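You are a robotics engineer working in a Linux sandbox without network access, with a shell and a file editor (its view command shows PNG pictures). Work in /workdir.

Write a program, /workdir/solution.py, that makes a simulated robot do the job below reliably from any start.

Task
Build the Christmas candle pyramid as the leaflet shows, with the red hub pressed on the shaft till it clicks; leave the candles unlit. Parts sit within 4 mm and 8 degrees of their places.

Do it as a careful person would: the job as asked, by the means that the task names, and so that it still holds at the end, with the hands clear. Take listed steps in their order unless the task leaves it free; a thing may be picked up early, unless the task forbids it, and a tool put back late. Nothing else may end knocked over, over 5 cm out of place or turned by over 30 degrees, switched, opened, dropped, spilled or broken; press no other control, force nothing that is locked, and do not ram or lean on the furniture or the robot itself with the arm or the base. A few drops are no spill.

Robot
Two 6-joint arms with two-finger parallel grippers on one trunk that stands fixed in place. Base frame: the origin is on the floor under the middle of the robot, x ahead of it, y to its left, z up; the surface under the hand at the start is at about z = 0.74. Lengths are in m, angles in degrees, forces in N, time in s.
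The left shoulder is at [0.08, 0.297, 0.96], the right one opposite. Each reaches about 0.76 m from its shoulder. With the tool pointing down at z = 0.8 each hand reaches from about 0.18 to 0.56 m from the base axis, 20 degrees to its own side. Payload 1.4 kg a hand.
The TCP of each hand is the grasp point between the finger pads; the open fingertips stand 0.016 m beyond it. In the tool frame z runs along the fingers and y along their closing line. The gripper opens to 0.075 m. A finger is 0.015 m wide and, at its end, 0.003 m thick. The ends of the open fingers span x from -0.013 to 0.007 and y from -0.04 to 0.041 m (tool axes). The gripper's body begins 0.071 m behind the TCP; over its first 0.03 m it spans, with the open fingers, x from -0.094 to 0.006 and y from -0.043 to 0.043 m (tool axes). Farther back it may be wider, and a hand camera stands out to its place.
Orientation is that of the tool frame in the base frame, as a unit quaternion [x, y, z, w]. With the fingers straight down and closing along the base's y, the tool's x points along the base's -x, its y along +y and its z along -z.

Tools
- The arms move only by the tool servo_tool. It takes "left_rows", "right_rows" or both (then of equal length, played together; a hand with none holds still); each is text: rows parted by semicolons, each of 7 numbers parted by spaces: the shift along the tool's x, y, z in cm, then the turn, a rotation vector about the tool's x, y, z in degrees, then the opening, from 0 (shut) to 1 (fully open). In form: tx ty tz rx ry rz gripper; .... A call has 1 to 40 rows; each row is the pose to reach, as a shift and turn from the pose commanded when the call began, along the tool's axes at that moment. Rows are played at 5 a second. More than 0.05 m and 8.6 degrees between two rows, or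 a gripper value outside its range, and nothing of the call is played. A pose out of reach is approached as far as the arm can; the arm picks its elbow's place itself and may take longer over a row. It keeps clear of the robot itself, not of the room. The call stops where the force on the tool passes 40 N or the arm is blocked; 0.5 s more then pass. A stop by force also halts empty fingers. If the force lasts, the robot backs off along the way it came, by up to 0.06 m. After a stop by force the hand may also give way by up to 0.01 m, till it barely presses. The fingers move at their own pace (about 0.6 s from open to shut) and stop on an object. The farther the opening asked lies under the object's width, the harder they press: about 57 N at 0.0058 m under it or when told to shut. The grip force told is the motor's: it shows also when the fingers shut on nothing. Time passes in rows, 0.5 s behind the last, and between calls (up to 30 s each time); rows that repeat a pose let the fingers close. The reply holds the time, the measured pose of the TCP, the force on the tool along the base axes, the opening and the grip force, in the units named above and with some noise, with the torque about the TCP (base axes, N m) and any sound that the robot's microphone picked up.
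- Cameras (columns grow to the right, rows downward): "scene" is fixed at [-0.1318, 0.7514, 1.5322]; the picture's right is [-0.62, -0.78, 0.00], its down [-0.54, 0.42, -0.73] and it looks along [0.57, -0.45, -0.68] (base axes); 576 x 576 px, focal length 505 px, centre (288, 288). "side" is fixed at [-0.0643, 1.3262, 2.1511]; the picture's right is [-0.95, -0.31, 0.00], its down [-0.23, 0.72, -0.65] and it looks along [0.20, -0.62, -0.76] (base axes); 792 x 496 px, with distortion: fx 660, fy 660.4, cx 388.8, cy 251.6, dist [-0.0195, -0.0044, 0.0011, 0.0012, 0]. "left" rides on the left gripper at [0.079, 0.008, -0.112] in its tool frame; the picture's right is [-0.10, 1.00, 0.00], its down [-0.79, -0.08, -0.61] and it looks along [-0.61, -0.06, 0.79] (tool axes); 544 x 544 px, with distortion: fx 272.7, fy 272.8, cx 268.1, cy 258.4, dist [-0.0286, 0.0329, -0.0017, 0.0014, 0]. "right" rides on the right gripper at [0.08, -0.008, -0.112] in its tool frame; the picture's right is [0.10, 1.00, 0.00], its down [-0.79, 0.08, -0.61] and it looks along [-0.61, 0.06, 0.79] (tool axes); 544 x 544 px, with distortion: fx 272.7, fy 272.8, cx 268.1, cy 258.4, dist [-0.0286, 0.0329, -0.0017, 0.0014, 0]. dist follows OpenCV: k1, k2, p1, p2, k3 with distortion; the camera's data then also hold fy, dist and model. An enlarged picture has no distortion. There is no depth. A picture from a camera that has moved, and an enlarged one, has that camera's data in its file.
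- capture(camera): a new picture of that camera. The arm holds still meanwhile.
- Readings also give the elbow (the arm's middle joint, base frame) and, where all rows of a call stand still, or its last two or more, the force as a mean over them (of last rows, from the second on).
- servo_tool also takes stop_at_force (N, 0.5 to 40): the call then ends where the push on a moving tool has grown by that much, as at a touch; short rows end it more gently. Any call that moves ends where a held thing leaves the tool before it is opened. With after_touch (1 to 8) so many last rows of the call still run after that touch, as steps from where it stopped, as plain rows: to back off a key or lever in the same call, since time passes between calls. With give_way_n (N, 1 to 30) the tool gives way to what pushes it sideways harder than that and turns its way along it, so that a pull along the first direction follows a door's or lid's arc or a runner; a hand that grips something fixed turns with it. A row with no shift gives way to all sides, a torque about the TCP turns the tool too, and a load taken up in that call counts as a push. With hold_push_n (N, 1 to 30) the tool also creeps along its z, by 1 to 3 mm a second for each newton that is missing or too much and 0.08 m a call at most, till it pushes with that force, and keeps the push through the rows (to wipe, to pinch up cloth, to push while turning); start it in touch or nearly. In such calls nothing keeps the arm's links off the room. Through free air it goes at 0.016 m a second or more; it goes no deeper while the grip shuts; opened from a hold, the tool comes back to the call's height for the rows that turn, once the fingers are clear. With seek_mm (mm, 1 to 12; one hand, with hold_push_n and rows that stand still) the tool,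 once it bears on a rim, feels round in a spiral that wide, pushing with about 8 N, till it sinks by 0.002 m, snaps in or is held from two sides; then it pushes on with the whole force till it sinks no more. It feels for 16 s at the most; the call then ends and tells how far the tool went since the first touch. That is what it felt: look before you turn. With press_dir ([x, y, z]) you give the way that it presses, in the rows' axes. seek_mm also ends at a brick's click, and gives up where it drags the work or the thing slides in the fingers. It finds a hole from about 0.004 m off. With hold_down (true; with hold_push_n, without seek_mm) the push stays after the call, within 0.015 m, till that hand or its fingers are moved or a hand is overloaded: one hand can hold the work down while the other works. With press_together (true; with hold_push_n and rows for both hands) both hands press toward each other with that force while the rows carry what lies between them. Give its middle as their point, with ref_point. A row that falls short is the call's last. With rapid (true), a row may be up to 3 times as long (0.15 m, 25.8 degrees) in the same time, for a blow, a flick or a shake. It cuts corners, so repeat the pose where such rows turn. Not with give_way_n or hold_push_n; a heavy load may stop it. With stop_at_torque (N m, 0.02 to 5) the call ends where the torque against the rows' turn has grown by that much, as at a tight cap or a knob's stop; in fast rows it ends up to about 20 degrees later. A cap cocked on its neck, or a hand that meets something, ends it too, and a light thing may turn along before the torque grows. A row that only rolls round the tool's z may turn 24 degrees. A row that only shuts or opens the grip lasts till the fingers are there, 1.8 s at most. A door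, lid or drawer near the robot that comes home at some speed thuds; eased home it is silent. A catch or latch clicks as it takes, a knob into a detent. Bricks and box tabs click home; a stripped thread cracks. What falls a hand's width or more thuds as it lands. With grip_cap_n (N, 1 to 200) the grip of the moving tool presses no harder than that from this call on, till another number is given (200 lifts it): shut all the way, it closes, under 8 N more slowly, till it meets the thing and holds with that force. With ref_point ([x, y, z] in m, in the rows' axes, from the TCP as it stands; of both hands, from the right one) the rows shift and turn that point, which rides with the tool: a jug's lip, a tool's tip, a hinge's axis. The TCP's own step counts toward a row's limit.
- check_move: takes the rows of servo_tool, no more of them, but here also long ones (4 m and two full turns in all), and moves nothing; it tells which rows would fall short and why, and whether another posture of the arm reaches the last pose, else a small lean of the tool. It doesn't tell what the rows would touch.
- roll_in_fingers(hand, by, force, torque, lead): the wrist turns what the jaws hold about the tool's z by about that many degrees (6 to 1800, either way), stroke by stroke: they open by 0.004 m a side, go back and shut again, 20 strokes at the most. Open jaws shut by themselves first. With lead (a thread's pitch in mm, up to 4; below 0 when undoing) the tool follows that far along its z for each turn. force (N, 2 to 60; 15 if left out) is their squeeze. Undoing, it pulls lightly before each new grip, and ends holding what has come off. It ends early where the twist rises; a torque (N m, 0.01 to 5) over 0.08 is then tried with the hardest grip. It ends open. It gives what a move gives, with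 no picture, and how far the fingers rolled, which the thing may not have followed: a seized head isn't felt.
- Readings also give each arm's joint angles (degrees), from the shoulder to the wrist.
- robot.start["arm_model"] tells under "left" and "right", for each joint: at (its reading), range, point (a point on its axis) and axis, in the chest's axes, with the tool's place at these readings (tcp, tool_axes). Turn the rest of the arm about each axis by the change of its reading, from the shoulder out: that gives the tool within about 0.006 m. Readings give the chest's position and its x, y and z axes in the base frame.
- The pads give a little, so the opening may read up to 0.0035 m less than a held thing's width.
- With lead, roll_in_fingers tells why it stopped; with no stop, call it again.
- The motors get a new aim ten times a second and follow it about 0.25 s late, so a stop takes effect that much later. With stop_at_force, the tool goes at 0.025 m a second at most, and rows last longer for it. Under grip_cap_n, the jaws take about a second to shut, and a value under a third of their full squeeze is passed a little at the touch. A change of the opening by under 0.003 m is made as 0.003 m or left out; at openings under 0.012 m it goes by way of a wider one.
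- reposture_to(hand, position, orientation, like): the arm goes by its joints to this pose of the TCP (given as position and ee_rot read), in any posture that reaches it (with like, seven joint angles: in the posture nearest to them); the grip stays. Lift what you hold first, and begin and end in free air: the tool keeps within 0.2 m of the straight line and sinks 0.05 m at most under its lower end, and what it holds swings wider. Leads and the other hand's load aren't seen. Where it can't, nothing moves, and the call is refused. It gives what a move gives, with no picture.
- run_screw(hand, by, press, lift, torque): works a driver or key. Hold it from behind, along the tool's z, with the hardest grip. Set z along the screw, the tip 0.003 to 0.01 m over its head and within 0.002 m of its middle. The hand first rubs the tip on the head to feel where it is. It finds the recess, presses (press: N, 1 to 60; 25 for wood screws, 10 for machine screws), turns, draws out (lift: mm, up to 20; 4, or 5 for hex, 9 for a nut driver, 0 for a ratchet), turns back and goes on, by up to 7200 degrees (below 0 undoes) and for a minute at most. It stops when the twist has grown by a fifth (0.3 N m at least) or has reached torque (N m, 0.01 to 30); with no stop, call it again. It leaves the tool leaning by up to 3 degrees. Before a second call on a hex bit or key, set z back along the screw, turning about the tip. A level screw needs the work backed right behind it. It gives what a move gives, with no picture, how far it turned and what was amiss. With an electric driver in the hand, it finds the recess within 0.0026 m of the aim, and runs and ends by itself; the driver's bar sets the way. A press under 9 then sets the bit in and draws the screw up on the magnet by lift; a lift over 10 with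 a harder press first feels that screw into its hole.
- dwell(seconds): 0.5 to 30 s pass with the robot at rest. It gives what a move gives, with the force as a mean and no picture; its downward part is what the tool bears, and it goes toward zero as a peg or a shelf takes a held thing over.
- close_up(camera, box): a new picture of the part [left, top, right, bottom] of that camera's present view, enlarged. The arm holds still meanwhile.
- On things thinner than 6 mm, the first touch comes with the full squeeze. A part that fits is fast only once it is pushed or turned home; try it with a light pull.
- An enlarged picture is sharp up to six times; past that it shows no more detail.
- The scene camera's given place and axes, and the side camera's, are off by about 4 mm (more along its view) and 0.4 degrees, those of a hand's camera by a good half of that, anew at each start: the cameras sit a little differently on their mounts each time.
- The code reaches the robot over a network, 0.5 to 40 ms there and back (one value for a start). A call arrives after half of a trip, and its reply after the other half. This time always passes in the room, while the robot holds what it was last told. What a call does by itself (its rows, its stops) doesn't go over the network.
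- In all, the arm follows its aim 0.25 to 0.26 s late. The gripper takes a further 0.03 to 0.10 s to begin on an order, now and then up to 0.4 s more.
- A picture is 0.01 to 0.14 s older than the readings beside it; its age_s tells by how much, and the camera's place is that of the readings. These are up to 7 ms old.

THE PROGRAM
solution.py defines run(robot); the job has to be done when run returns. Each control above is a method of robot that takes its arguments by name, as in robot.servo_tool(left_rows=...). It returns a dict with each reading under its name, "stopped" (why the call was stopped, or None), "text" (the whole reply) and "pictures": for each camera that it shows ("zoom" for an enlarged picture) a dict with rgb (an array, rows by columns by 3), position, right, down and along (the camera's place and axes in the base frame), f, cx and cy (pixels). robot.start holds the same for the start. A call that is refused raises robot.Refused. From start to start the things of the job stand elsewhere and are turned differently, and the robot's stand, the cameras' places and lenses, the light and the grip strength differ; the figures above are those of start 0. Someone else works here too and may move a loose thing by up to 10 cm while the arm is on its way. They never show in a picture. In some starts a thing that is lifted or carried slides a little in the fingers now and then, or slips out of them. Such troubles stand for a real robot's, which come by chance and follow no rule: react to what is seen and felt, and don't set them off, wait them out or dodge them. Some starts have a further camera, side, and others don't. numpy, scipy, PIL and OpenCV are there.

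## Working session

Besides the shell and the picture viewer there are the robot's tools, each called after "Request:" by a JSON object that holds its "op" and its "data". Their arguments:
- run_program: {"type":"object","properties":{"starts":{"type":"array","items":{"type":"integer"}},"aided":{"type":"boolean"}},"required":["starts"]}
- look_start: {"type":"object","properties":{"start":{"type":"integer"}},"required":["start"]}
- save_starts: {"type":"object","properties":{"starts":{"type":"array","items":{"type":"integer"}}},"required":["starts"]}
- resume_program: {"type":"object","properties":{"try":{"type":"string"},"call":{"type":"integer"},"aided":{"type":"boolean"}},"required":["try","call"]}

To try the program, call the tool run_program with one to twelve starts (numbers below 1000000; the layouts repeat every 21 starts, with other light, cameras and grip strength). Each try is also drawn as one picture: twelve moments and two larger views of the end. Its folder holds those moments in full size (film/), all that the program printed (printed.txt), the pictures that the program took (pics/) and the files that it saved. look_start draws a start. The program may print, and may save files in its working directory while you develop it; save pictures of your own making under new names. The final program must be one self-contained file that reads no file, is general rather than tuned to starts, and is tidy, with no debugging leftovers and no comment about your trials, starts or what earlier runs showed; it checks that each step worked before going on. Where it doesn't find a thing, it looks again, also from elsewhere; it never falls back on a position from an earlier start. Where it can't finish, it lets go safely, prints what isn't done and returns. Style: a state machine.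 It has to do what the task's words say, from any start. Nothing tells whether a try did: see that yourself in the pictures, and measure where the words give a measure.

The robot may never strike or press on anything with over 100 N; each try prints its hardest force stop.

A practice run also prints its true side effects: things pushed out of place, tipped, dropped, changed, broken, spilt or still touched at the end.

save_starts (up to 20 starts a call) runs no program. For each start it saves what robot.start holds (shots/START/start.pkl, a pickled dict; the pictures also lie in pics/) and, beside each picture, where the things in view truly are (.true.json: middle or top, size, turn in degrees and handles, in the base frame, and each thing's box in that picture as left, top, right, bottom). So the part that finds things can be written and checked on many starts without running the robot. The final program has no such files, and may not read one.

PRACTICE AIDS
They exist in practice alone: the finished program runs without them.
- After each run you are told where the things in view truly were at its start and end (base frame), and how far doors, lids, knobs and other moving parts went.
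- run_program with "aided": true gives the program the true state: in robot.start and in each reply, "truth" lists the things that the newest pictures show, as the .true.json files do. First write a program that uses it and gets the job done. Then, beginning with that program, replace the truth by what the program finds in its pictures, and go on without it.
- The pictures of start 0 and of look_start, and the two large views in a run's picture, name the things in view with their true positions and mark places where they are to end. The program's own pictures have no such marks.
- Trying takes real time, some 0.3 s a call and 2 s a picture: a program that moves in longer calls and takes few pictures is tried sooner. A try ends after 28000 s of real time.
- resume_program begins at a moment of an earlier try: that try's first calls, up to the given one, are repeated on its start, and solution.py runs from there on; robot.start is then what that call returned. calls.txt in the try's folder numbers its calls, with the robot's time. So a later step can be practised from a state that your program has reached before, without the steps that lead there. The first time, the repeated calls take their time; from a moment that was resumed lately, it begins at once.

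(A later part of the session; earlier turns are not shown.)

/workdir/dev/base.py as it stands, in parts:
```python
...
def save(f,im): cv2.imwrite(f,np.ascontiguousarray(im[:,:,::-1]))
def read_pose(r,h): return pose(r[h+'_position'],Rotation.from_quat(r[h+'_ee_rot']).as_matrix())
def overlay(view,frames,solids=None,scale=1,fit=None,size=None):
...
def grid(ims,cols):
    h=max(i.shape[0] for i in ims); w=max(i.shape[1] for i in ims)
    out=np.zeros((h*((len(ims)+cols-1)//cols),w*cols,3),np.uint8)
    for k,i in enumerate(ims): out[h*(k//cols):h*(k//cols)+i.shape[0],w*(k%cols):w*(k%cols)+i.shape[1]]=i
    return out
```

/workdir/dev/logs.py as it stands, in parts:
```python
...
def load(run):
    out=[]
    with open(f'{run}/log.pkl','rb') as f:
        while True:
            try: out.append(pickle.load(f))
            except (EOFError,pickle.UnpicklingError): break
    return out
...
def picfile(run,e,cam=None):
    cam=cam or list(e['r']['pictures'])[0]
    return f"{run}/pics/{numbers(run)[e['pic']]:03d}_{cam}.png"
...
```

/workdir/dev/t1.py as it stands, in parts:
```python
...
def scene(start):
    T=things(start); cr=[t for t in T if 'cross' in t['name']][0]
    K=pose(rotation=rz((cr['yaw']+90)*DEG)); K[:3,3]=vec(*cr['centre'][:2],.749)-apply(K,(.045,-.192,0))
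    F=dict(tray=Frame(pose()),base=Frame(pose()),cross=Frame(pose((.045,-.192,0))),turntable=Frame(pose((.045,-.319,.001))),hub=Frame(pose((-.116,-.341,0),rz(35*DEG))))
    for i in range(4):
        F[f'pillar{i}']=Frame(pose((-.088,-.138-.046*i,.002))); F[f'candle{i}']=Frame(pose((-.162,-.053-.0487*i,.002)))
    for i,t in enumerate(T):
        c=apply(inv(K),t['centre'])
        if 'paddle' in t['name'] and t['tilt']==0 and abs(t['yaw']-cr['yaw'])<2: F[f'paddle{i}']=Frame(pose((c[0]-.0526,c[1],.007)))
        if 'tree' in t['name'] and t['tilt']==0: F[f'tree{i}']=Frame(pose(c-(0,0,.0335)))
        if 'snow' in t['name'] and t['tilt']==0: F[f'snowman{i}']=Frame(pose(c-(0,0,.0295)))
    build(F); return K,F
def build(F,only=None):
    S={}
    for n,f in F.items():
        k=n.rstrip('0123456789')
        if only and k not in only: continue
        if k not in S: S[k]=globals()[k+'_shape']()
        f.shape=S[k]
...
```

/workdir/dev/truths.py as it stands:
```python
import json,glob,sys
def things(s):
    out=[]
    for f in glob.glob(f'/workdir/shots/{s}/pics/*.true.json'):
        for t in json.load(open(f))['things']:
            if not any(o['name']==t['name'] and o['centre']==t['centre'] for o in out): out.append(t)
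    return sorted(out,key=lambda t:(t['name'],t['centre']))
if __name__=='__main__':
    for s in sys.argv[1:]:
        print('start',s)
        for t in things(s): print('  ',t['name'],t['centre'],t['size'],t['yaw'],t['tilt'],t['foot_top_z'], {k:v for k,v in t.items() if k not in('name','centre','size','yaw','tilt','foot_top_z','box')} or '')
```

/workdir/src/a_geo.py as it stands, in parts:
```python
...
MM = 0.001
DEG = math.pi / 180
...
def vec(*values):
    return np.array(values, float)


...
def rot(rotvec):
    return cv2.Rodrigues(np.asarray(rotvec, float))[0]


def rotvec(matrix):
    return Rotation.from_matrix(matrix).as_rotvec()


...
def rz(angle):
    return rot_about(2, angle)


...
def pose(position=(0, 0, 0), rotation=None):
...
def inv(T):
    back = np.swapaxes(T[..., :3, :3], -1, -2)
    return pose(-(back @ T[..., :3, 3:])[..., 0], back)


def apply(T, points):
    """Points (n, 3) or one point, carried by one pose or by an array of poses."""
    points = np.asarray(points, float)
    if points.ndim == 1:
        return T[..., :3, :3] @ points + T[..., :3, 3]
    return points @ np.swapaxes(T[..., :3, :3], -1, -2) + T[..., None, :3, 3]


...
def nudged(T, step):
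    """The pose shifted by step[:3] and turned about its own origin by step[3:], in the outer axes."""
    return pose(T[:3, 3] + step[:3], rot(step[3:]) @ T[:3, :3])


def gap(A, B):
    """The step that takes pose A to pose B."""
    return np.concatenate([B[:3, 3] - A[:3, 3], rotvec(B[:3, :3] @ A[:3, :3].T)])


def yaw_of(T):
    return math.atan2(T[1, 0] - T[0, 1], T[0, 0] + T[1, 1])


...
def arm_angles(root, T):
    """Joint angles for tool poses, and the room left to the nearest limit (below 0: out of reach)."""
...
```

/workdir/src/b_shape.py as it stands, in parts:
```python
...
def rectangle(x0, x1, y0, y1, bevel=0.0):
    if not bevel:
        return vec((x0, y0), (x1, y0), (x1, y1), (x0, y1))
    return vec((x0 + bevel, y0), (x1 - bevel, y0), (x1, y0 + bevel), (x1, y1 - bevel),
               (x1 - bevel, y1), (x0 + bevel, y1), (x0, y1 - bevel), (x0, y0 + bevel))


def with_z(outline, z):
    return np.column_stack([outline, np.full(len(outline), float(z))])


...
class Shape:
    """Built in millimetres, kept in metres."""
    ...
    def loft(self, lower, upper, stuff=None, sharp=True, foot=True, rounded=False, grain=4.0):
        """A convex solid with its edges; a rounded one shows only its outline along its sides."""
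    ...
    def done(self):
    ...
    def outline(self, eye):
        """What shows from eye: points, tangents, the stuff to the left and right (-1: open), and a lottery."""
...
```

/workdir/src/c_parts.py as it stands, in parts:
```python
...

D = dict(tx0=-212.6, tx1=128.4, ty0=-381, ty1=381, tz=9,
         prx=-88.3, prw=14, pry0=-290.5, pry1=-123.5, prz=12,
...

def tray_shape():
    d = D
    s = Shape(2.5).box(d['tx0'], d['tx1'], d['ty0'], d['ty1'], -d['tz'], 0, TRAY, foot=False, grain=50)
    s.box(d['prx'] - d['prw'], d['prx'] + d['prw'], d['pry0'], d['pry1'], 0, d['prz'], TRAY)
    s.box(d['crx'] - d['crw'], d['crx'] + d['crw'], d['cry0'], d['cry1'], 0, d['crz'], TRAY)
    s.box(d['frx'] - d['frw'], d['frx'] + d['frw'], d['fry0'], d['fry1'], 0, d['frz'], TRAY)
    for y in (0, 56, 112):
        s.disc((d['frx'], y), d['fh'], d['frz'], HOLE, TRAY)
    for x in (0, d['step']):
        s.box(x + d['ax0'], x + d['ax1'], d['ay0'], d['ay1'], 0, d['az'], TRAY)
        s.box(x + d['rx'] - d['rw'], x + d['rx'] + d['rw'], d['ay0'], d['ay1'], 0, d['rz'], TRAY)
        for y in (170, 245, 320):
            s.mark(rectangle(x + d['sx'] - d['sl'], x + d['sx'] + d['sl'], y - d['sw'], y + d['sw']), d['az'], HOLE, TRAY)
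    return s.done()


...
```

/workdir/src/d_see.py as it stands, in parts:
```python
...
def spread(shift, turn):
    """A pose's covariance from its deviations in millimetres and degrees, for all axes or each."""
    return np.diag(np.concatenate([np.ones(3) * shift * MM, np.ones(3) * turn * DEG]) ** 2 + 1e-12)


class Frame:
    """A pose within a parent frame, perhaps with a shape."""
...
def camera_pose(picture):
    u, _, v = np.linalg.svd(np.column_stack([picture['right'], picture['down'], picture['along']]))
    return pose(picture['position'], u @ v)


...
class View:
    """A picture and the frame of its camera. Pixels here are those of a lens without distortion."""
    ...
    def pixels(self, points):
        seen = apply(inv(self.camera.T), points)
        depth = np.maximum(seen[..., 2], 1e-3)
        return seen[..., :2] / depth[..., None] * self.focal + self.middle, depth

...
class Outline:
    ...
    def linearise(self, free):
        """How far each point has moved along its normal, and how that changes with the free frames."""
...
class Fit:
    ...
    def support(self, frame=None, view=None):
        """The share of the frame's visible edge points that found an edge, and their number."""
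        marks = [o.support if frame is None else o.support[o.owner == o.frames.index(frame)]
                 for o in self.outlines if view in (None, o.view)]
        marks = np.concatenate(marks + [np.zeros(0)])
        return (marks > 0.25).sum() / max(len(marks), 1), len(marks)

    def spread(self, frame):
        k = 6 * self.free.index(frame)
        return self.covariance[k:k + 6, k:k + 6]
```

View /workdir/tmp/a.png

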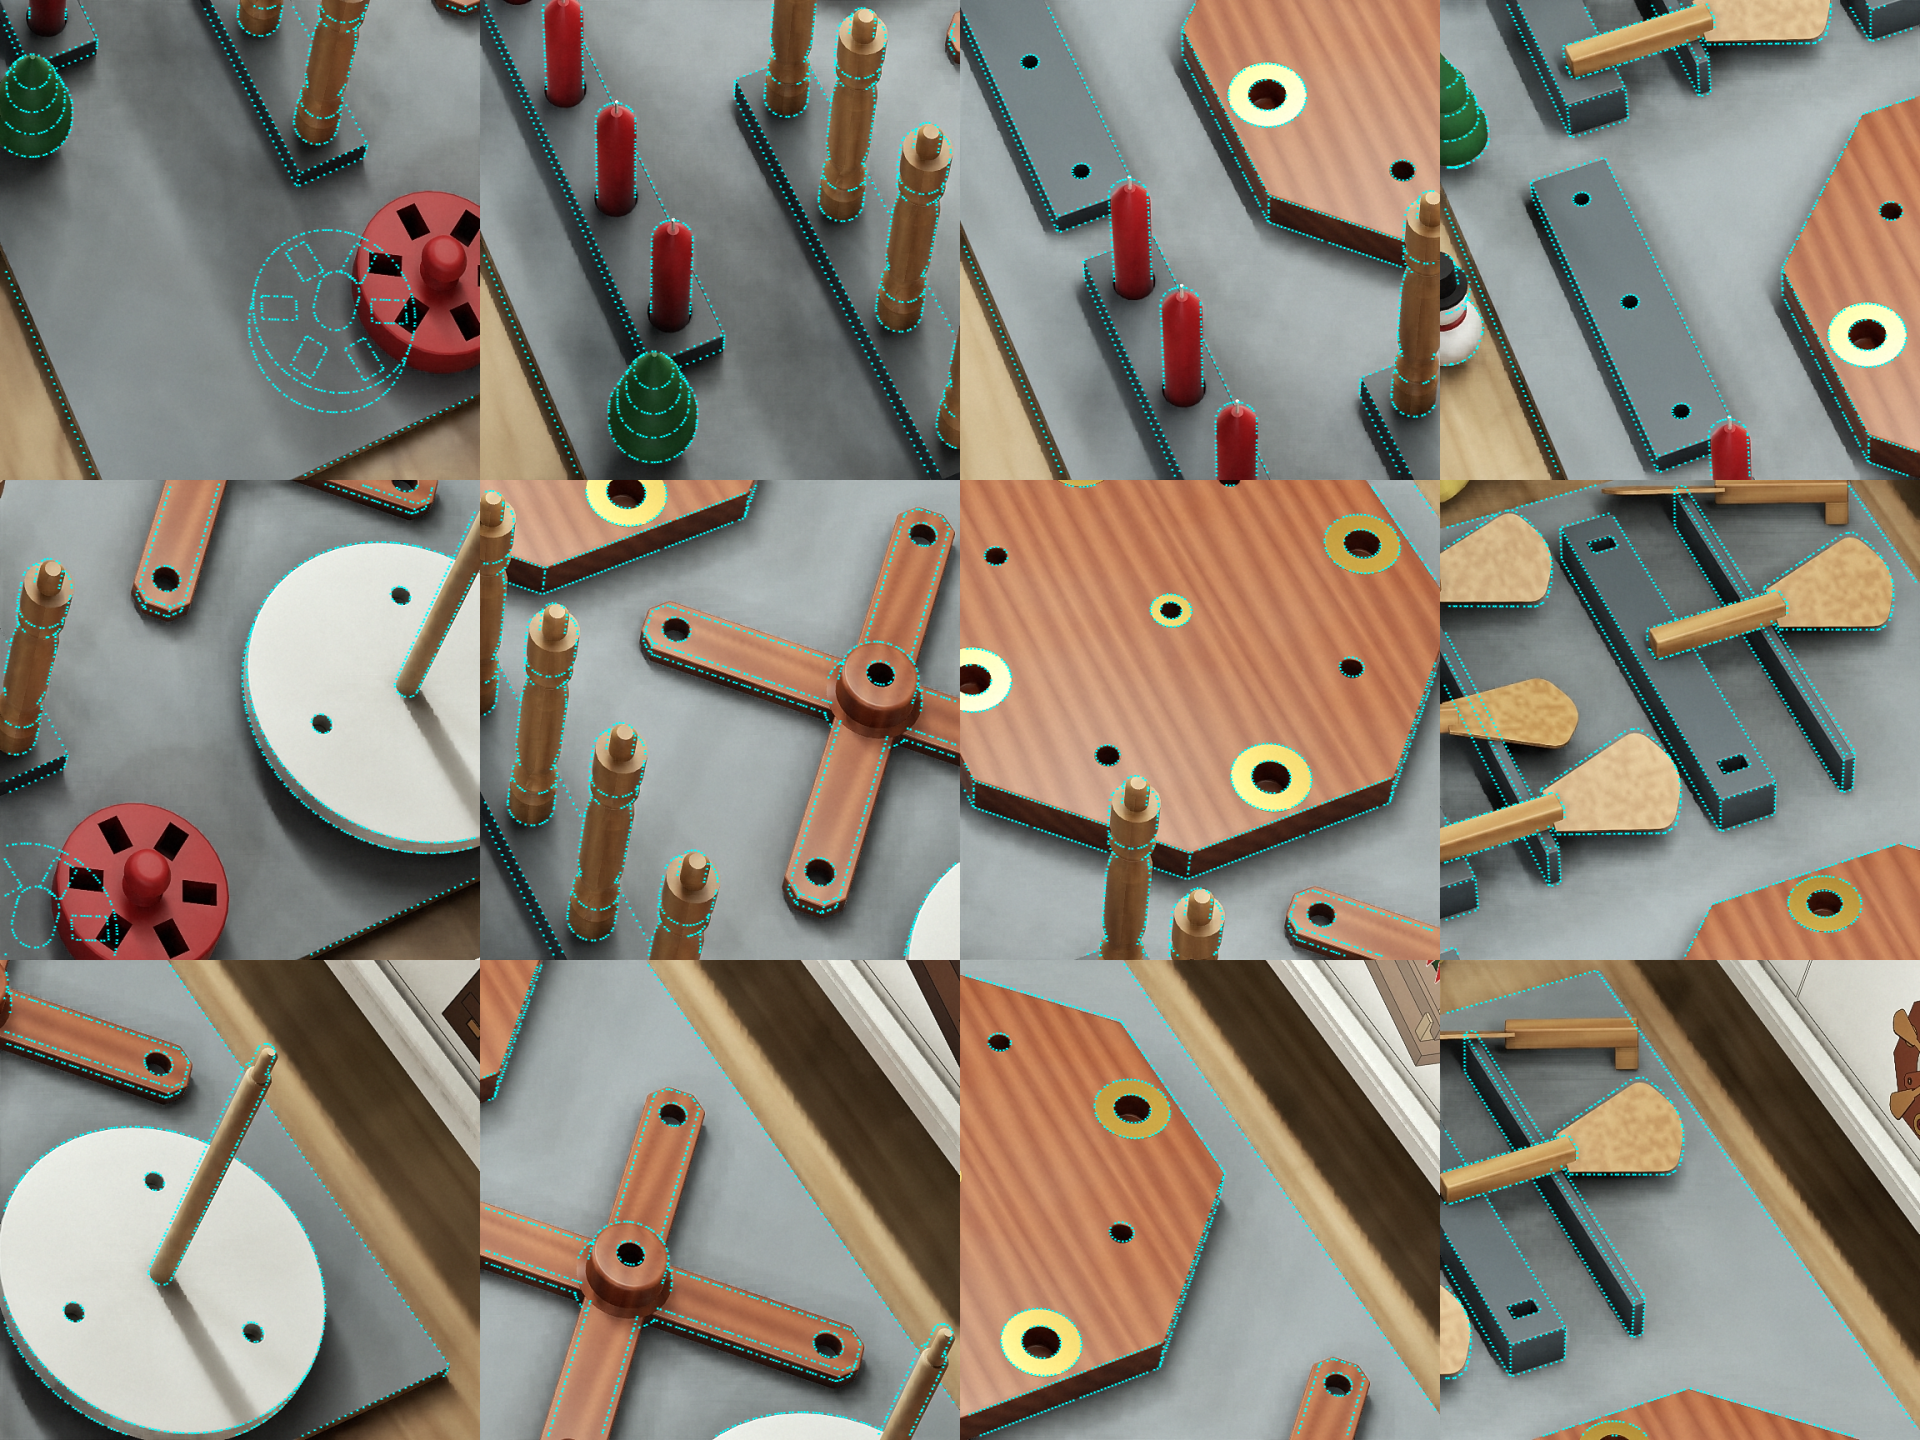

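```bash
cd /workdir; cat > dev/dims.py <<'E'
from scipy.spatial import cKDTree
def refine(sets,names,builders,reach=1.5,iters=3,sd=1.0,verbose=True):
    """sets: list of (views, frames dict, free dict, solids extra). names: keys of D (scalars or arrays). builders: kind->fn"""
    keys=[]
    for n in names:
        if isinstance(n,tuple): keys.append(n)
        elif np.ndim(D[n]): D[n]=np.array(D[n],float); keys+=[(n,i) for i in np.ndindex(D[n].shape)]
        else: keys.append((n,None))
    def get(k): return D[k[0]] if k[1] is None else D[k[0]][k[1]]
    def put(k,v):
        if k[1] is None: D[k[0]]=v
        else: D[k[0]][k[1]]=v
    p0=np.array([get(k) for k in keys],float)
    kind=lambda n:n.rstrip('0123456789')
    pri={id(f):f.local.copy() for S in sets for f in S[2]}
    for it in range(iters):
        sh={k:b() for k,b in builders.items()}
        pert=[]
        for k in keys:
            v=get(k); put(k,v+0.01); d={}
            for kk,b in builders.items():
                s=b()
                if s.edges.shape!=sh[kk].edges.shape or s.limbs.shape!=sh[kk].limbs.shape or np.abs(s.edges-sh[kk].edges).max(initial=0)>1e-9 or np.abs(s.limbs-sh[kk].limbs).max(initial=0)>1e-9: d[kk]=s
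            put(k,v); pert.append(d)
        H=np.eye(len(keys))/sd**2; g=(p0-np.array([get(k) for k in keys]))/sd**2; tot=[];back=[]
        for V,F,free,extra in sets:
            for n,f in F.items():
                if kind(n) in sh: f.shape=sh[kind(n)]
            fr=list(F.values()); nm=list(F)
            for f in free:
                pass
            fit=Fit(V,fr,fr+extra,free,(reach,),most=400); fl=list(free); m=6*len(fl)
            A=np.zeros((m+len(keys),)*2); b=np.zeros(m+len(keys))
            for k,f in enumerate(fl):
                I=np.linalg.inv(free[f]); A[6*k:6*k+6,6*k:6*k+6]=I; b[6*k:6*k+6]=I@gap(f.local,pri[id(f)])
            for o in fit.outlines:
                moved,J=o.linearise(fl); Jd=np.zeros((len(o),len(keys)))
                for j,f in enumerate(fr):
                    i=np.flatnonzero(o.owner==j)
                    if not len(i): continue
                    eye=apply(inv(f.T),o.view.camera.T[:3,3]); 
                    if kind(nm[j]) not in sh: continue
                    X0=f.shape.outline(eye)[0]; loc=X0[cKDTree(X0).query(o.local[i])[1]]
                    u0=o.view.pixels(apply(f.T,loc))[0]
                    for c,d in enumerate(pert):
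                        if kind(nm[j]) in d:
                            X=d[kind(nm[j])].outline(eye)[0]; dd,ii=cKDTree(X,balanced_tree=False).query(loc)
                            Jd[i,c]=np.where(dd<5e-5,((o.view.pixels(apply(f.T,X[ii]))[0]-u0)*o.normal[i]).sum(1)/0.01,0)
                w=max(1.0,o.reach*0.3); miss=o.offset-moved[:,None]
                be=o.score*np.exp(-.5*(miss/w)**2); be/=be.sum(1,keepdims=True)+.08
                JJ=np.hstack([J,Jd]); A+=(JJ.T*be.sum(1))@JJ/(2*w)**2; b+=JJ.T@(be*miss).sum(1)/(2*w)**2
            S=np.linalg.solve(A[:m,:m],np.column_stack([A[:m,m:],b[:m]]))
            H+=A[m:,m:]-A[m:,:m]@S[:,:-1]; g+=b[m:]-A[m:,:m]@S[:,-1]; back.append((fl,S)); tot.append(fit.support()[0])
        st=np.linalg.solve(H,g)
        for k,s in zip(keys,st): put(k,get(k)+s)
        for fl,S in back:
            for f,s in zip(fl,(S[:,-1]-S[:,:-1]@st).reshape(-1,6)): f.local=nudged(f.local,s)
        if verbose: print('support',np.round(tot,3),'step',np.abs(st).max().round(2))
    sh={k:b() for k,b in builders.items()}
    for V,F,free,extra in sets:
        for n,f in F.items():
            if kind(n) in sh: f.shape=sh[kind(n)]
    return dict(zip(keys,np.sqrt(np.diag(np.linalg.inv(H)))))
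E
cat > dev/t2.py <<'E'
__name__='x'
exec(open('/workdir/dev/t1.py').read()); exec(open('/workdir/dev/dims.py').read())
import pickle
D.update(cw=10,ch=9,hh=21,sw=4.5)
sets=[]
for s in (37,6,13,17):
    run=f'runs/009_start{s}'; L=load(run); K,F=scene(s)
    P=[pic(run,e) for e in L if e['name']=='close_up'][:20]
    cam=Frame(inv(K)@camera_pose(P[0])); V=[View(p,cam) for p in P]
    fr=list(F.values())
    Fit(V,[F['tray'],F['base'],F['cross']],fr,{cam:spread(5,.5)},(10,5,2.5))
    best=None
    if s!=13:
      for c in ((-.116,-.341),(-.085,-.338),(-.1,-.34)):
        for a in (0,20,40):
            F['hub'].local=pose((*c,0),rz(a*DEG)); f=Fit([V[0],V[6]],[F['hub']],fr,{F['hub']:spread(vec(20,20,0),vec(0,0,20))},(12,6,3,1.5))
            if best is None or f.support()[0]>best[0]: best=(f.support()[0],F['hub'].local)
      F['hub'].local=best[1]; print(s,best[0],best[1][:3,3]*1000,yaw_of(best[1])/DEG)
    else: del F['hub']
    free={cam:spread(5,.5)}
    for n,f in F.items():
        if n!='tray': free[f]=spread(vec(1,1,.05),vec(.02,.02,2)) if n in('base','cross','hub') or 'tree' in n or 'snow' in n else spread(vec(1,1,.4),vec(1,1,2))
    free[F['base']]=spread(.05,.02)
    sets.append((V,F,free,[]))
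B={k:globals()[k+'_shape'] for k in 'tray base cross turntable hub paddle'.split()}
names=[k for k in D if k not in ('ba','bh','cH','dr','pt','ptw')]
refine(sets,names,B,2.5,2,2); sd=refine(sets,names,B,1.2,3)
print(', '.join(f"{k}={D[k]:.1f}"+('?' if sd.get((k,None),0)>.2 else '') for k in D))
for V,F,free,_ in sets:
    print({n:np.round(np.r_[f.local[:3,3]*1000,rotvec(f.local[:3,:3])/DEG],1).tolist() for n,f in F.items() if n in('cross','turntable','hub','pillar0','pillar3','candle0','candle3') or 'paddle' in n and V is sets[3][0]})
pickle.dump((D,[({n:f.local for n,f in F.items()},V[0].camera.local) for V,F,_,_ in sets]),open('tmp/t2.pkl','wb'))
V,F=sets[1][:2]; V2,F2=sets[3][:2]
save('tmp/a.png',grid([overlay(V[i],list(F.values()),size=576) for i in (6,7,10)]+[overlay(V2[i],list(F2.values()),size=576) for i in (0,1,4)],3))
E
time python3 dev/t2.py
```

```text
37 0.7964601769911505 [-114.89 -344.62    0.  ] 36.276997876540705
6 0.8733031674208145 [ -75.75 -343.56    0.  ] 29.972779594001405
17 0.7494356659142212 [ -75.85 -343.7     0.  ] 30.02005576619304
support [0.76 0.75 0.17 0.74] step 3.97
support [0.86 0.84 0.19 0.84] step 1.3
support [0.89 0.87 0.2  0.9 ] step 1.51
support [0.89 0.87 0.21 0.91] step 0.44
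support [0.88 0.87 0.22 0.91] step 0.61
tx0=-212.6, tx1=130.0, ty0=-380.9, ty1=381.0, tz=9.0?, prx=-88.2, prw=14.1, pry0=-290.9, pry1=-124.3, prz=12.2, crx=-162.5, crw=13.8, cry0=-215.5, cry1=-39.0, crz=13.6, frx=-162.5, frw=16.0, fry0=-16.0, fry1=128.1, frz=9.9, fh=3.5, ax0=-153.4, ax1=-127.8, ay0=153.5, ay1=337.7, az=20.0, sx=-140.6, sl=6.1, sw=3.9, rx=-93.4, rw=2.8, rz=19.9, step=136.4, bh=18.0, ba=103.0, bp=73.7, bpr=4.6, bc=85.3, bcr=7.4, bcb=15.0, b0=4.2, b0b=8.1, ch=8.9, cw=10.7, cl=85.5, cr=5.0, cb=5.8, cc=17.1, cc2=13.7, cz=11.5?, cH=24.0, c0=4.9, dr=56.0, dz0=12.4?, dz1=21.7?, dh=35.1, dhr=3.4, sr=3.9, sz=163.8?, tr=2.5, hr=28.8, hh=18.8?, hs0=13.3, hs1=24.8, hsw=3.7, kr=7.2, kz=36.5?, pl=62.0, pw=4.8, pz0=12.7?, pz1=24.3?, pt=10.8, ptw=3.4, pa=37.6?, pb=17.5, pbz=17.8?
{'cross': [44.9, -192.5, -0.0, 0.0, 0.0, -0.0], 'turntable': [45.1, -320.0, 1.2, 0.0, -0.0, 0.1], 'hub': [-115.3, -345.2, 0.0, 0.0, -0.0, 36.1], 'pillar0': [-88.3, -138.4, 2.0, 0.1, 0.0, -0.0], 'candle0': [-162.3, -53.9, 2.0, 1.1, -0.2, -0.0], 'pillar3': [-88.2, -277.0, 2.0, 0.1, 0.0, -0.0], 'candle3': [-162.4, -199.3, 2.0, 0.3, -0.2, -0.0]}
{'cross': [45.0, -192.5, 0.0, 0.0, -0.0, 0.0], 'turntable': [45.6, -319.5, 0.7, 0.1, -0.1, 0.0], 'hub': [-74.9, -343.7, -0.0, -0.0, 0.0, 30.0], 'pillar0': [-88.0, -138.0, 2.1, -0.3, 0.1, 0.0], 'candle0': [-162.2, -54.3, 1.9, 1.4, -0.5, -0.0], 'pillar3': [-88.0, -276.4, 2.1, -0.0, 0.1, 0.0], 'candle3': [-162.4, -199.4, 2.0, 0.5, -0.2, -0.0]}
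{'cross': [48.2, -193.1, 0.0, -0.0, 0.0, 1.3], 'turntable': [41.7, -318.1, 0.0, 1.1, 2.0, 3.0], 'pillar0': [-84.3, -134.9, 1.8, 2.1, -2.4, 0.3], 'candle0': [-161.0, -49.3, 1.1, -3.2, -0.6, 0.5], 'pillar3': [-88.0, -277.9, 2.5, 1.5, 0.3, -0.0], 'candle3': [-161.6, -199.0, 2.0, 0.7, -1.5, 0.0]}
{'cross': [45.0, -192.6, 0.0, 0.0, -0.0, 0.0], 'turntable': [45.4, -320.1, 1.2, 0.0, -0.0, 0.0], 'hub': [-74.8, -344.3, 0.0, 0.0, -0.0, 30.0], 'pillar0': [-87.9, -138.5, 2.1, 0.1, 0.2, -0.0], 'candle0': [-162.5, -55.2, 2.0, 0.1, -0.3, -0.0], 'pillar3': [-87.8, -277.1, 2.1, 0.1, 0.2, -0.0], 'candle3': [-162.5, -199.5, 2.0, -0.0, -0.3, 0.0], 'paddle1': [-140.1, 170.3, 6.9, -0.3, -0.6, -0.0], 'paddle2': [-140.1, 245.9, 6.9, 0.7, -0.4, -0.0], 'paddle3': [-140.0, 321.1, 6.9, 0.8, -0.5, 0.0], 'paddle4': [-3.6, 245.7, 6.9, 0.4, -0.4, 0.1]}
real	0m38.814s
user	0m59.140s
sys	0m0.341s
```

View /workdir/tmp/a.png

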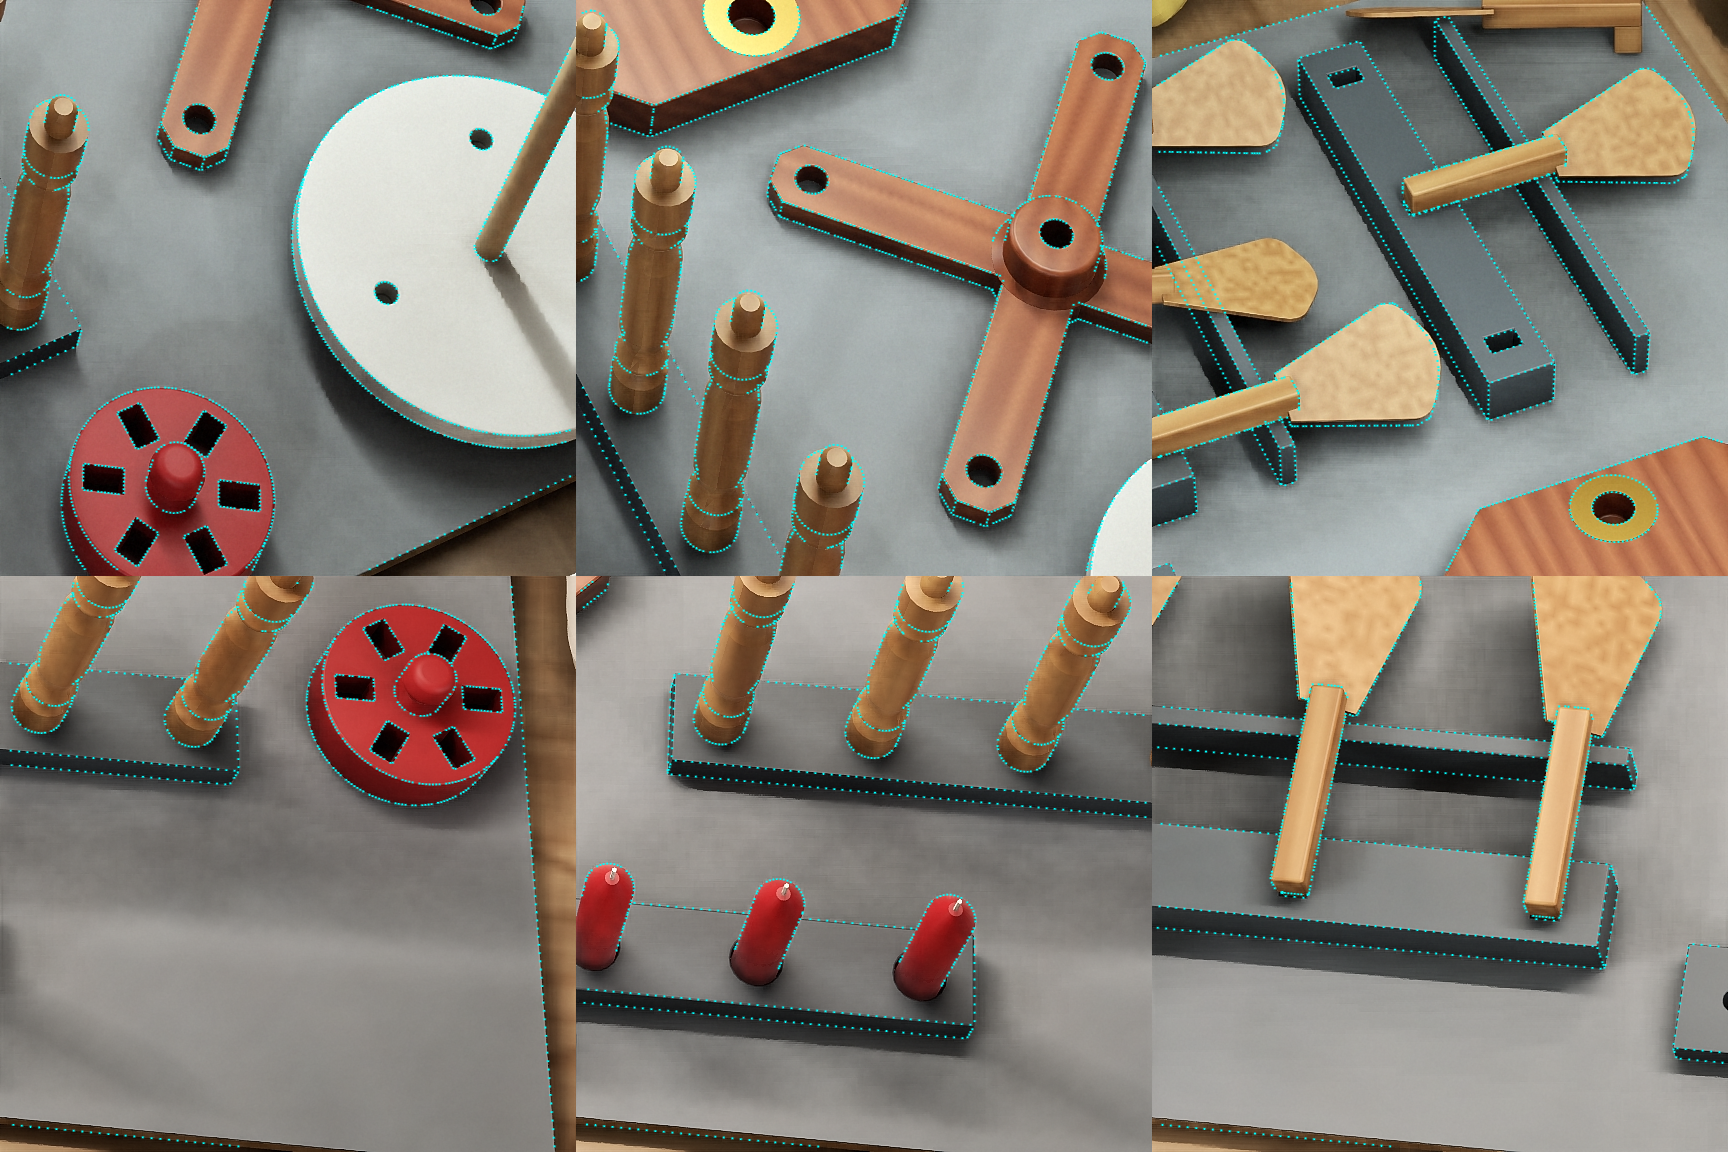

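```bash
cd /workdir; python3 - <<'E'
import re
s=open('src/c_parts.py').read()
a=s.index('D = dict(');b=s.index('def tray_shape')
s=s[:a]+'''D = dict(tx0=-212, tx1=129.6, ty0=-380, ty1=380, tz=9,
         prx=-88, prw=14, pry0=-290, pry1=-124, prz=12,
         crx=-162, crw=14, cry0=-215, cry1=-39, crz=12,
         frx=-162, frw=16, fry0=-16, fry1=128, frz=10, fh=3.5,
         ax0=-153, ax1=-127.4, ay0=153, ay1=337, az=20, sx=-140.1, sl=6.1, sw=3.9, rx=-93.1, rw=2.8, rz=19.8, step=136,
         bh=18, ba=102.7, bp=73.5, bpr=4.6, bc=85, bcr=7.4, bcb=15, b0=4.2, b0b=8,
         ch=9, cw=10.7, cl=85.2, cr=5, cb=5.5, cc=17, cc2=13.7, cz=11.5, cH=24, c0=4.9,
         dr=55.9, dz0=12.4, dz1=21.7, dh=35, dhr=3.4, sr=3.9, sz=163.8, tr=2.5,
         hr=28.7, hh=19, hs0=13.2, hs1=24.8, hsw=3.7, kr=7.2, kz=37,
         pl=62, pw=5, pz0=13, pz1=24.3, pt=10.8, ptw=3.4, pa=36, pb=18.5, pbz=18)


'''+s[b:]
open('src/c_parts.py','w').write(s)
s=open('dev/t1.py').read()
s=s.replace("-.053-.0487*i","-.055-.048*i").replace("(-.116,-.341,0),rz(35*DEG)","(-.075,-.343,0),rz(30*DEG)")
open('dev/t1.py','w').write(s)
E
cat > dev/t3.py <<'E'
__name__='x'
exec(open('/workdir/dev/t1.py').read())
import pickle
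ROOT=dict(left=vec(.06,.3,.96),right=vec(.06,-.3,.96))
def gshape():
    s=Shape()
    for sg in (1,-1):
        lo=with_z(rectangle(-85,8,*sorted((sg*37,sg*85))),-75); up=with_z(rectangle(-13,7,*sorted((sg*37,sg*42))),17)
        s.loft(lo,up)
    s.box(-94,6,-60,60,-130,-68)
    return s.done()
G=gshape(); out={}
for s in (9,18):
    run=f'runs/008_start{s}'; L=load(run); K,F=scene(s); fr=list(F.values())
    for h in ('left','right'):
        E=[];last=None;rows=[]
        for e in L:
            if e['name']=='servo_tool': last=e['r']
            if e['name']=='note' and e['tag']=='cmd': cmd=e['kw']['T']
            if e['name'] in('capture','close_up') and e['kw']['camera']==h: E.append((e,last,cmd))
        Ms=[inv(read_pose(r,h))@camera_pose(list(e['r']['pictures'].values())[0]) for e,r,c in E]
        M=nudged(Ms[0],np.mean([gap(Ms[0],m) for m in Ms],0)); corr=pose(); ims=[]
        for i,(e,r,cmd) in enumerate(E):
            p=pic(run,e); H=camera_pose(p)@inv(M)
            hand=Frame(inv(K)@H,None,G); hand.blur=3*MM; cam=Frame(M,hand); V=View(p,cam); best=None
            starts=[pose(),corr]+[pose(rotation=rot(vec(a,b,0)*DEG)) for a,b in ((3,3),(3,-3),(-3,3),(-3,-3))]*2
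            for j,c in enumerate(starts if i==0 else starts[1:]):
                hand.local=inv(K)@H@c
                f=Fit([V],fr,fr+[hand],{hand:spread(10,4)},(20,10,5,2.5,1.5) if e['name']=='capture' or i==30 else (4,2,1))
                if best is None or f.support()[0]>best[0]: best=(f.support()[0],hand.local,f)
                if best[0]>.6: break
            hand.local=best[1]; g=gap(H,K@hand.local)
            if best[0]>.55: corr=inv(H)@K@hand.local
            rows.append(dict(read=H,true=K@hand.local,cmd=cmd,sup=best[0],n=best[2].support()[1],cov=best[2].spread(hand),zoom=e['name']!='capture',F=r[h+'_contact_force'],pic=picfile(run,e)))
            if i<30 and i%4==0: print(s,h,H[:3,3],arm_angles(ROOT[h],H)[0]/DEG,'%.2f'%best[0],g[:3]*1000,g[3:]/DEG)
            if i in (0,5,10): ims.append(overlay(V,None,fit=best[2]))
        out[s,h]=dict(rows=rows,M=M,K=K)
        save(f'tmp/h{s}{h}.png',grid(ims,3))
pickle.dump(out,open('tmp/t3.pkl','wb'))
E
export OMP_NUM_THREADS=1 OPENBLAS_NUM_THREADS=1; time python3 dev/t3.py
```

```text
9 left [0.45 0.37 0.89] [ 11.67  35.04 -12.32 -26.14   1.56  13.34] 0.88 [-0.41  4.13  1.36] [-0.65 -2.15 -0.5 ]
9 left [0.34 0.17 0.92] [-18.18   5.24  23.15 -42.77  -8.73  21.22] 0.84 [-1.12 -0.65  2.2 ] [-0.8  -2.07 -0.75]
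9 left [0.53 0.11 0.93] [-15.88  54.85 -54.12 -15.84  -9.56  30.57] 0.91 [-0.43  2.79  2.25] [-0.71 -1.91 -0.52]
9 left [0.47 0.32 0.94] [  0.54  30.79 -17.41 -22.31  -0.79 -25.29] 0.87 [0.61 2.07 1.41] [-0.91 -1.88 -0.8 ]
9 left [0.47 0.25 0.93] [ -1.91  32.08 -15.14 -23.82  -1.72  49.83] 0.88 [-0.92  1.51  2.3 ] [-0.44 -1.99 -0.6 ]
9 left [0.36 0.01 0.98] [-41.62  19.94  -8.87 -33.85  -3.72   7.45] 0.91 [-2.72 -2.7   2.4 ] [-1.13 -1.26 -1.04]
9 left [ 0.34 -0.01  0.97] [-42.32  28.05 -17.79 -19.79  -0.84  64.3 ] 0.88 [-2.33 -2.46  0.31] [-1.08 -1.38 -0.65]
9 left [0.43 0.24 0.89] [-14.8   36.27 -12.6  -15.8   -0.1  -62.41] 0.86 [ 2.06 -1.11  0.1 ] [-1.54 -1.75 -0.34]
9 right [ 0.52 -0.27  0.96] [ -0.01  35.66 -28.28 -26.23  10.31   4.35] 0.92 [ 1.4  -0.35 -5.23] [-1.13  0.73  1.81]
9 right [ 0.47 -0.19  0.98] [ 15.84  27.8  -19.83 -23.69   7.03  36.61] 0.87 [ 2.99 -0.05 -4.91] [-1.36  0.56  1.85]
9 right [ 0.52 -0.28  0.99] [  3.45  24.35 -16.06 -35.38   7.85  39.54] 0.87 [ 2.53  1.17 -5.14] [-1.46  0.73  1.65]
9 right [ 0.42 -0.14  1.  ] [ 18.68  13.92  -4.11 -25.05  -3.81 -81.91] 0.86 [-1.26 -0.63 -6.34] [-1.41  0.49  2.14]
9 right [ 0.35 -0.12  0.97] [ 25.04   9.27   7.84 -31.38   2.36 -45.66] 0.88 [ 0.52 -1.3  -4.92] [-1.35  0.34  1.92]
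9 right [ 0.38 -0.05  0.99] [ 30.27  17.32  -5.3  -34.43  13.86 -24.02] 0.87 [ 3.19 -1.89 -5.88] [-1.53 -0.33  1.71]
9 right [0.42 0.01 0.97] [ 35.16  35.18 -28.49 -26.97   3.64 -44.37] 0.90 [ 2.8  -3.02 -6.06] [-1.61 -0.05  1.76]
9 right [0.43 0.09 0.98] [ 43.46  45.13 -44.87 -29.31   1.6  -37.17] 0.91 [ 2.44 -0.61 -6.4 ] [-1.86 -0.17  1.81]
18 left [0.45 0.37 0.89] [ 11.53  35.76 -13.13 -26.07   1.6   13.87] 0.90 [ 1.45 -5.04 -0.47] [-2.84  1.02  2.4 ]
18 left [0.34 0.16 0.92] [-18.24   5.45  23.02 -42.96  -8.97  21.35] 0.86 [-1.55 -0.27 -0.71] [-1.51  2.74  1.98]
18 left [0.54 0.11 0.94] [-16.03  55.93 -56.63 -15.29  -9.54  30.55] 0.90 [-0.5   2.91 -1.62] [-1.66  2.71  2.01]
18 left [0.46 0.32 0.94] [  0.58  30.56 -17.04 -22.46  -0.92 -25.71] 0.88 [-2.29 -2.37 -3.13] [-2.68  1.94  2.18]
18 left [0.47 0.25 0.93] [ -1.73  32.9  -15.9  -24.02  -1.97  49.68] 0.90 [ 0.74 -0.83 -0.58] [-2.2   1.53  2.34]
18 left [0.36 0.01 0.98] [-41.86  19.88  -9.17 -33.3   -3.48   7.45] 0.88 [-4.13  3.62 -3.73] [-0.2   3.18  1.41]
18 left [ 0.34 -0.01  0.97] [-42.23  28.61 -18.83 -19.03  -0.88  64.25] 0.91 [ 0.19  4.62 -3.04] [-0.04  2.67  2.28]
18 left [0.43 0.24 0.9 ] [-14.75  35.69 -12.   -16.    -0.28 -62.97] 0.86 [-2.82  1.41  0.36] [-0.94  2.42  3.04]
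18 right [ 0.52 -0.27  0.97] [  0.03  35.92 -29.38 -25.06  10.46   4.57] 0.89 [-2.48 -3.48 -0.36] [-1.12 -2.61  0.28]
18 right [ 0.47 -0.19  0.98] [ 15.93  28.63 -21.13 -23.18   7.22  36.17] 0.86 [-0.97 -0.72  0.18] [-0.63 -2.83  0.31]
18 right [ 0.52 -0.28  0.99] [  3.48  24.36 -16.22 -35.58   7.83  39.55] 0.85 [-1.12 -2.35  2.96] [-0.84 -2.61  0.23]
18 right [ 0.42 -0.14  1.  ] [ 19.25  14.06  -4.44 -25.05  -4.39 -82.41] 0.86 [-5.45  3.89  1.51] [-0.71 -2.62  0.52]
18 right [ 0.35 -0.12  0.96] [ 24.61   8.91   8.67 -31.96   2.39 -45.34] 0.86 [-4.77  1.52 -0.58] [-0.52 -2.92  0.2 ]
18 right [ 0.38 -0.05  0.99] [ 30.36  17.33  -5.26 -34.37  13.7  -24.14] 0.85 [-3.27  1.18 -1.16] [-0.46 -2.97  0.09]
18 right [0.43 0.01 0.97] [ 35.22  35.62 -29.21 -26.66   3.64 -44.08] 0.86 [-4.11  1.8  -1.59] [-0.3  -2.86  0.32]
18 right [0.43 0.09 0.98] [ 43.49  46.11 -46.17 -28.76   1.77 -37.21] 0.86 [-5.89  4.82 -1.83] [-0.   -2.55  0.34]
real	0m26.578s
user	0m25.770s
sys	0m0.164s
```

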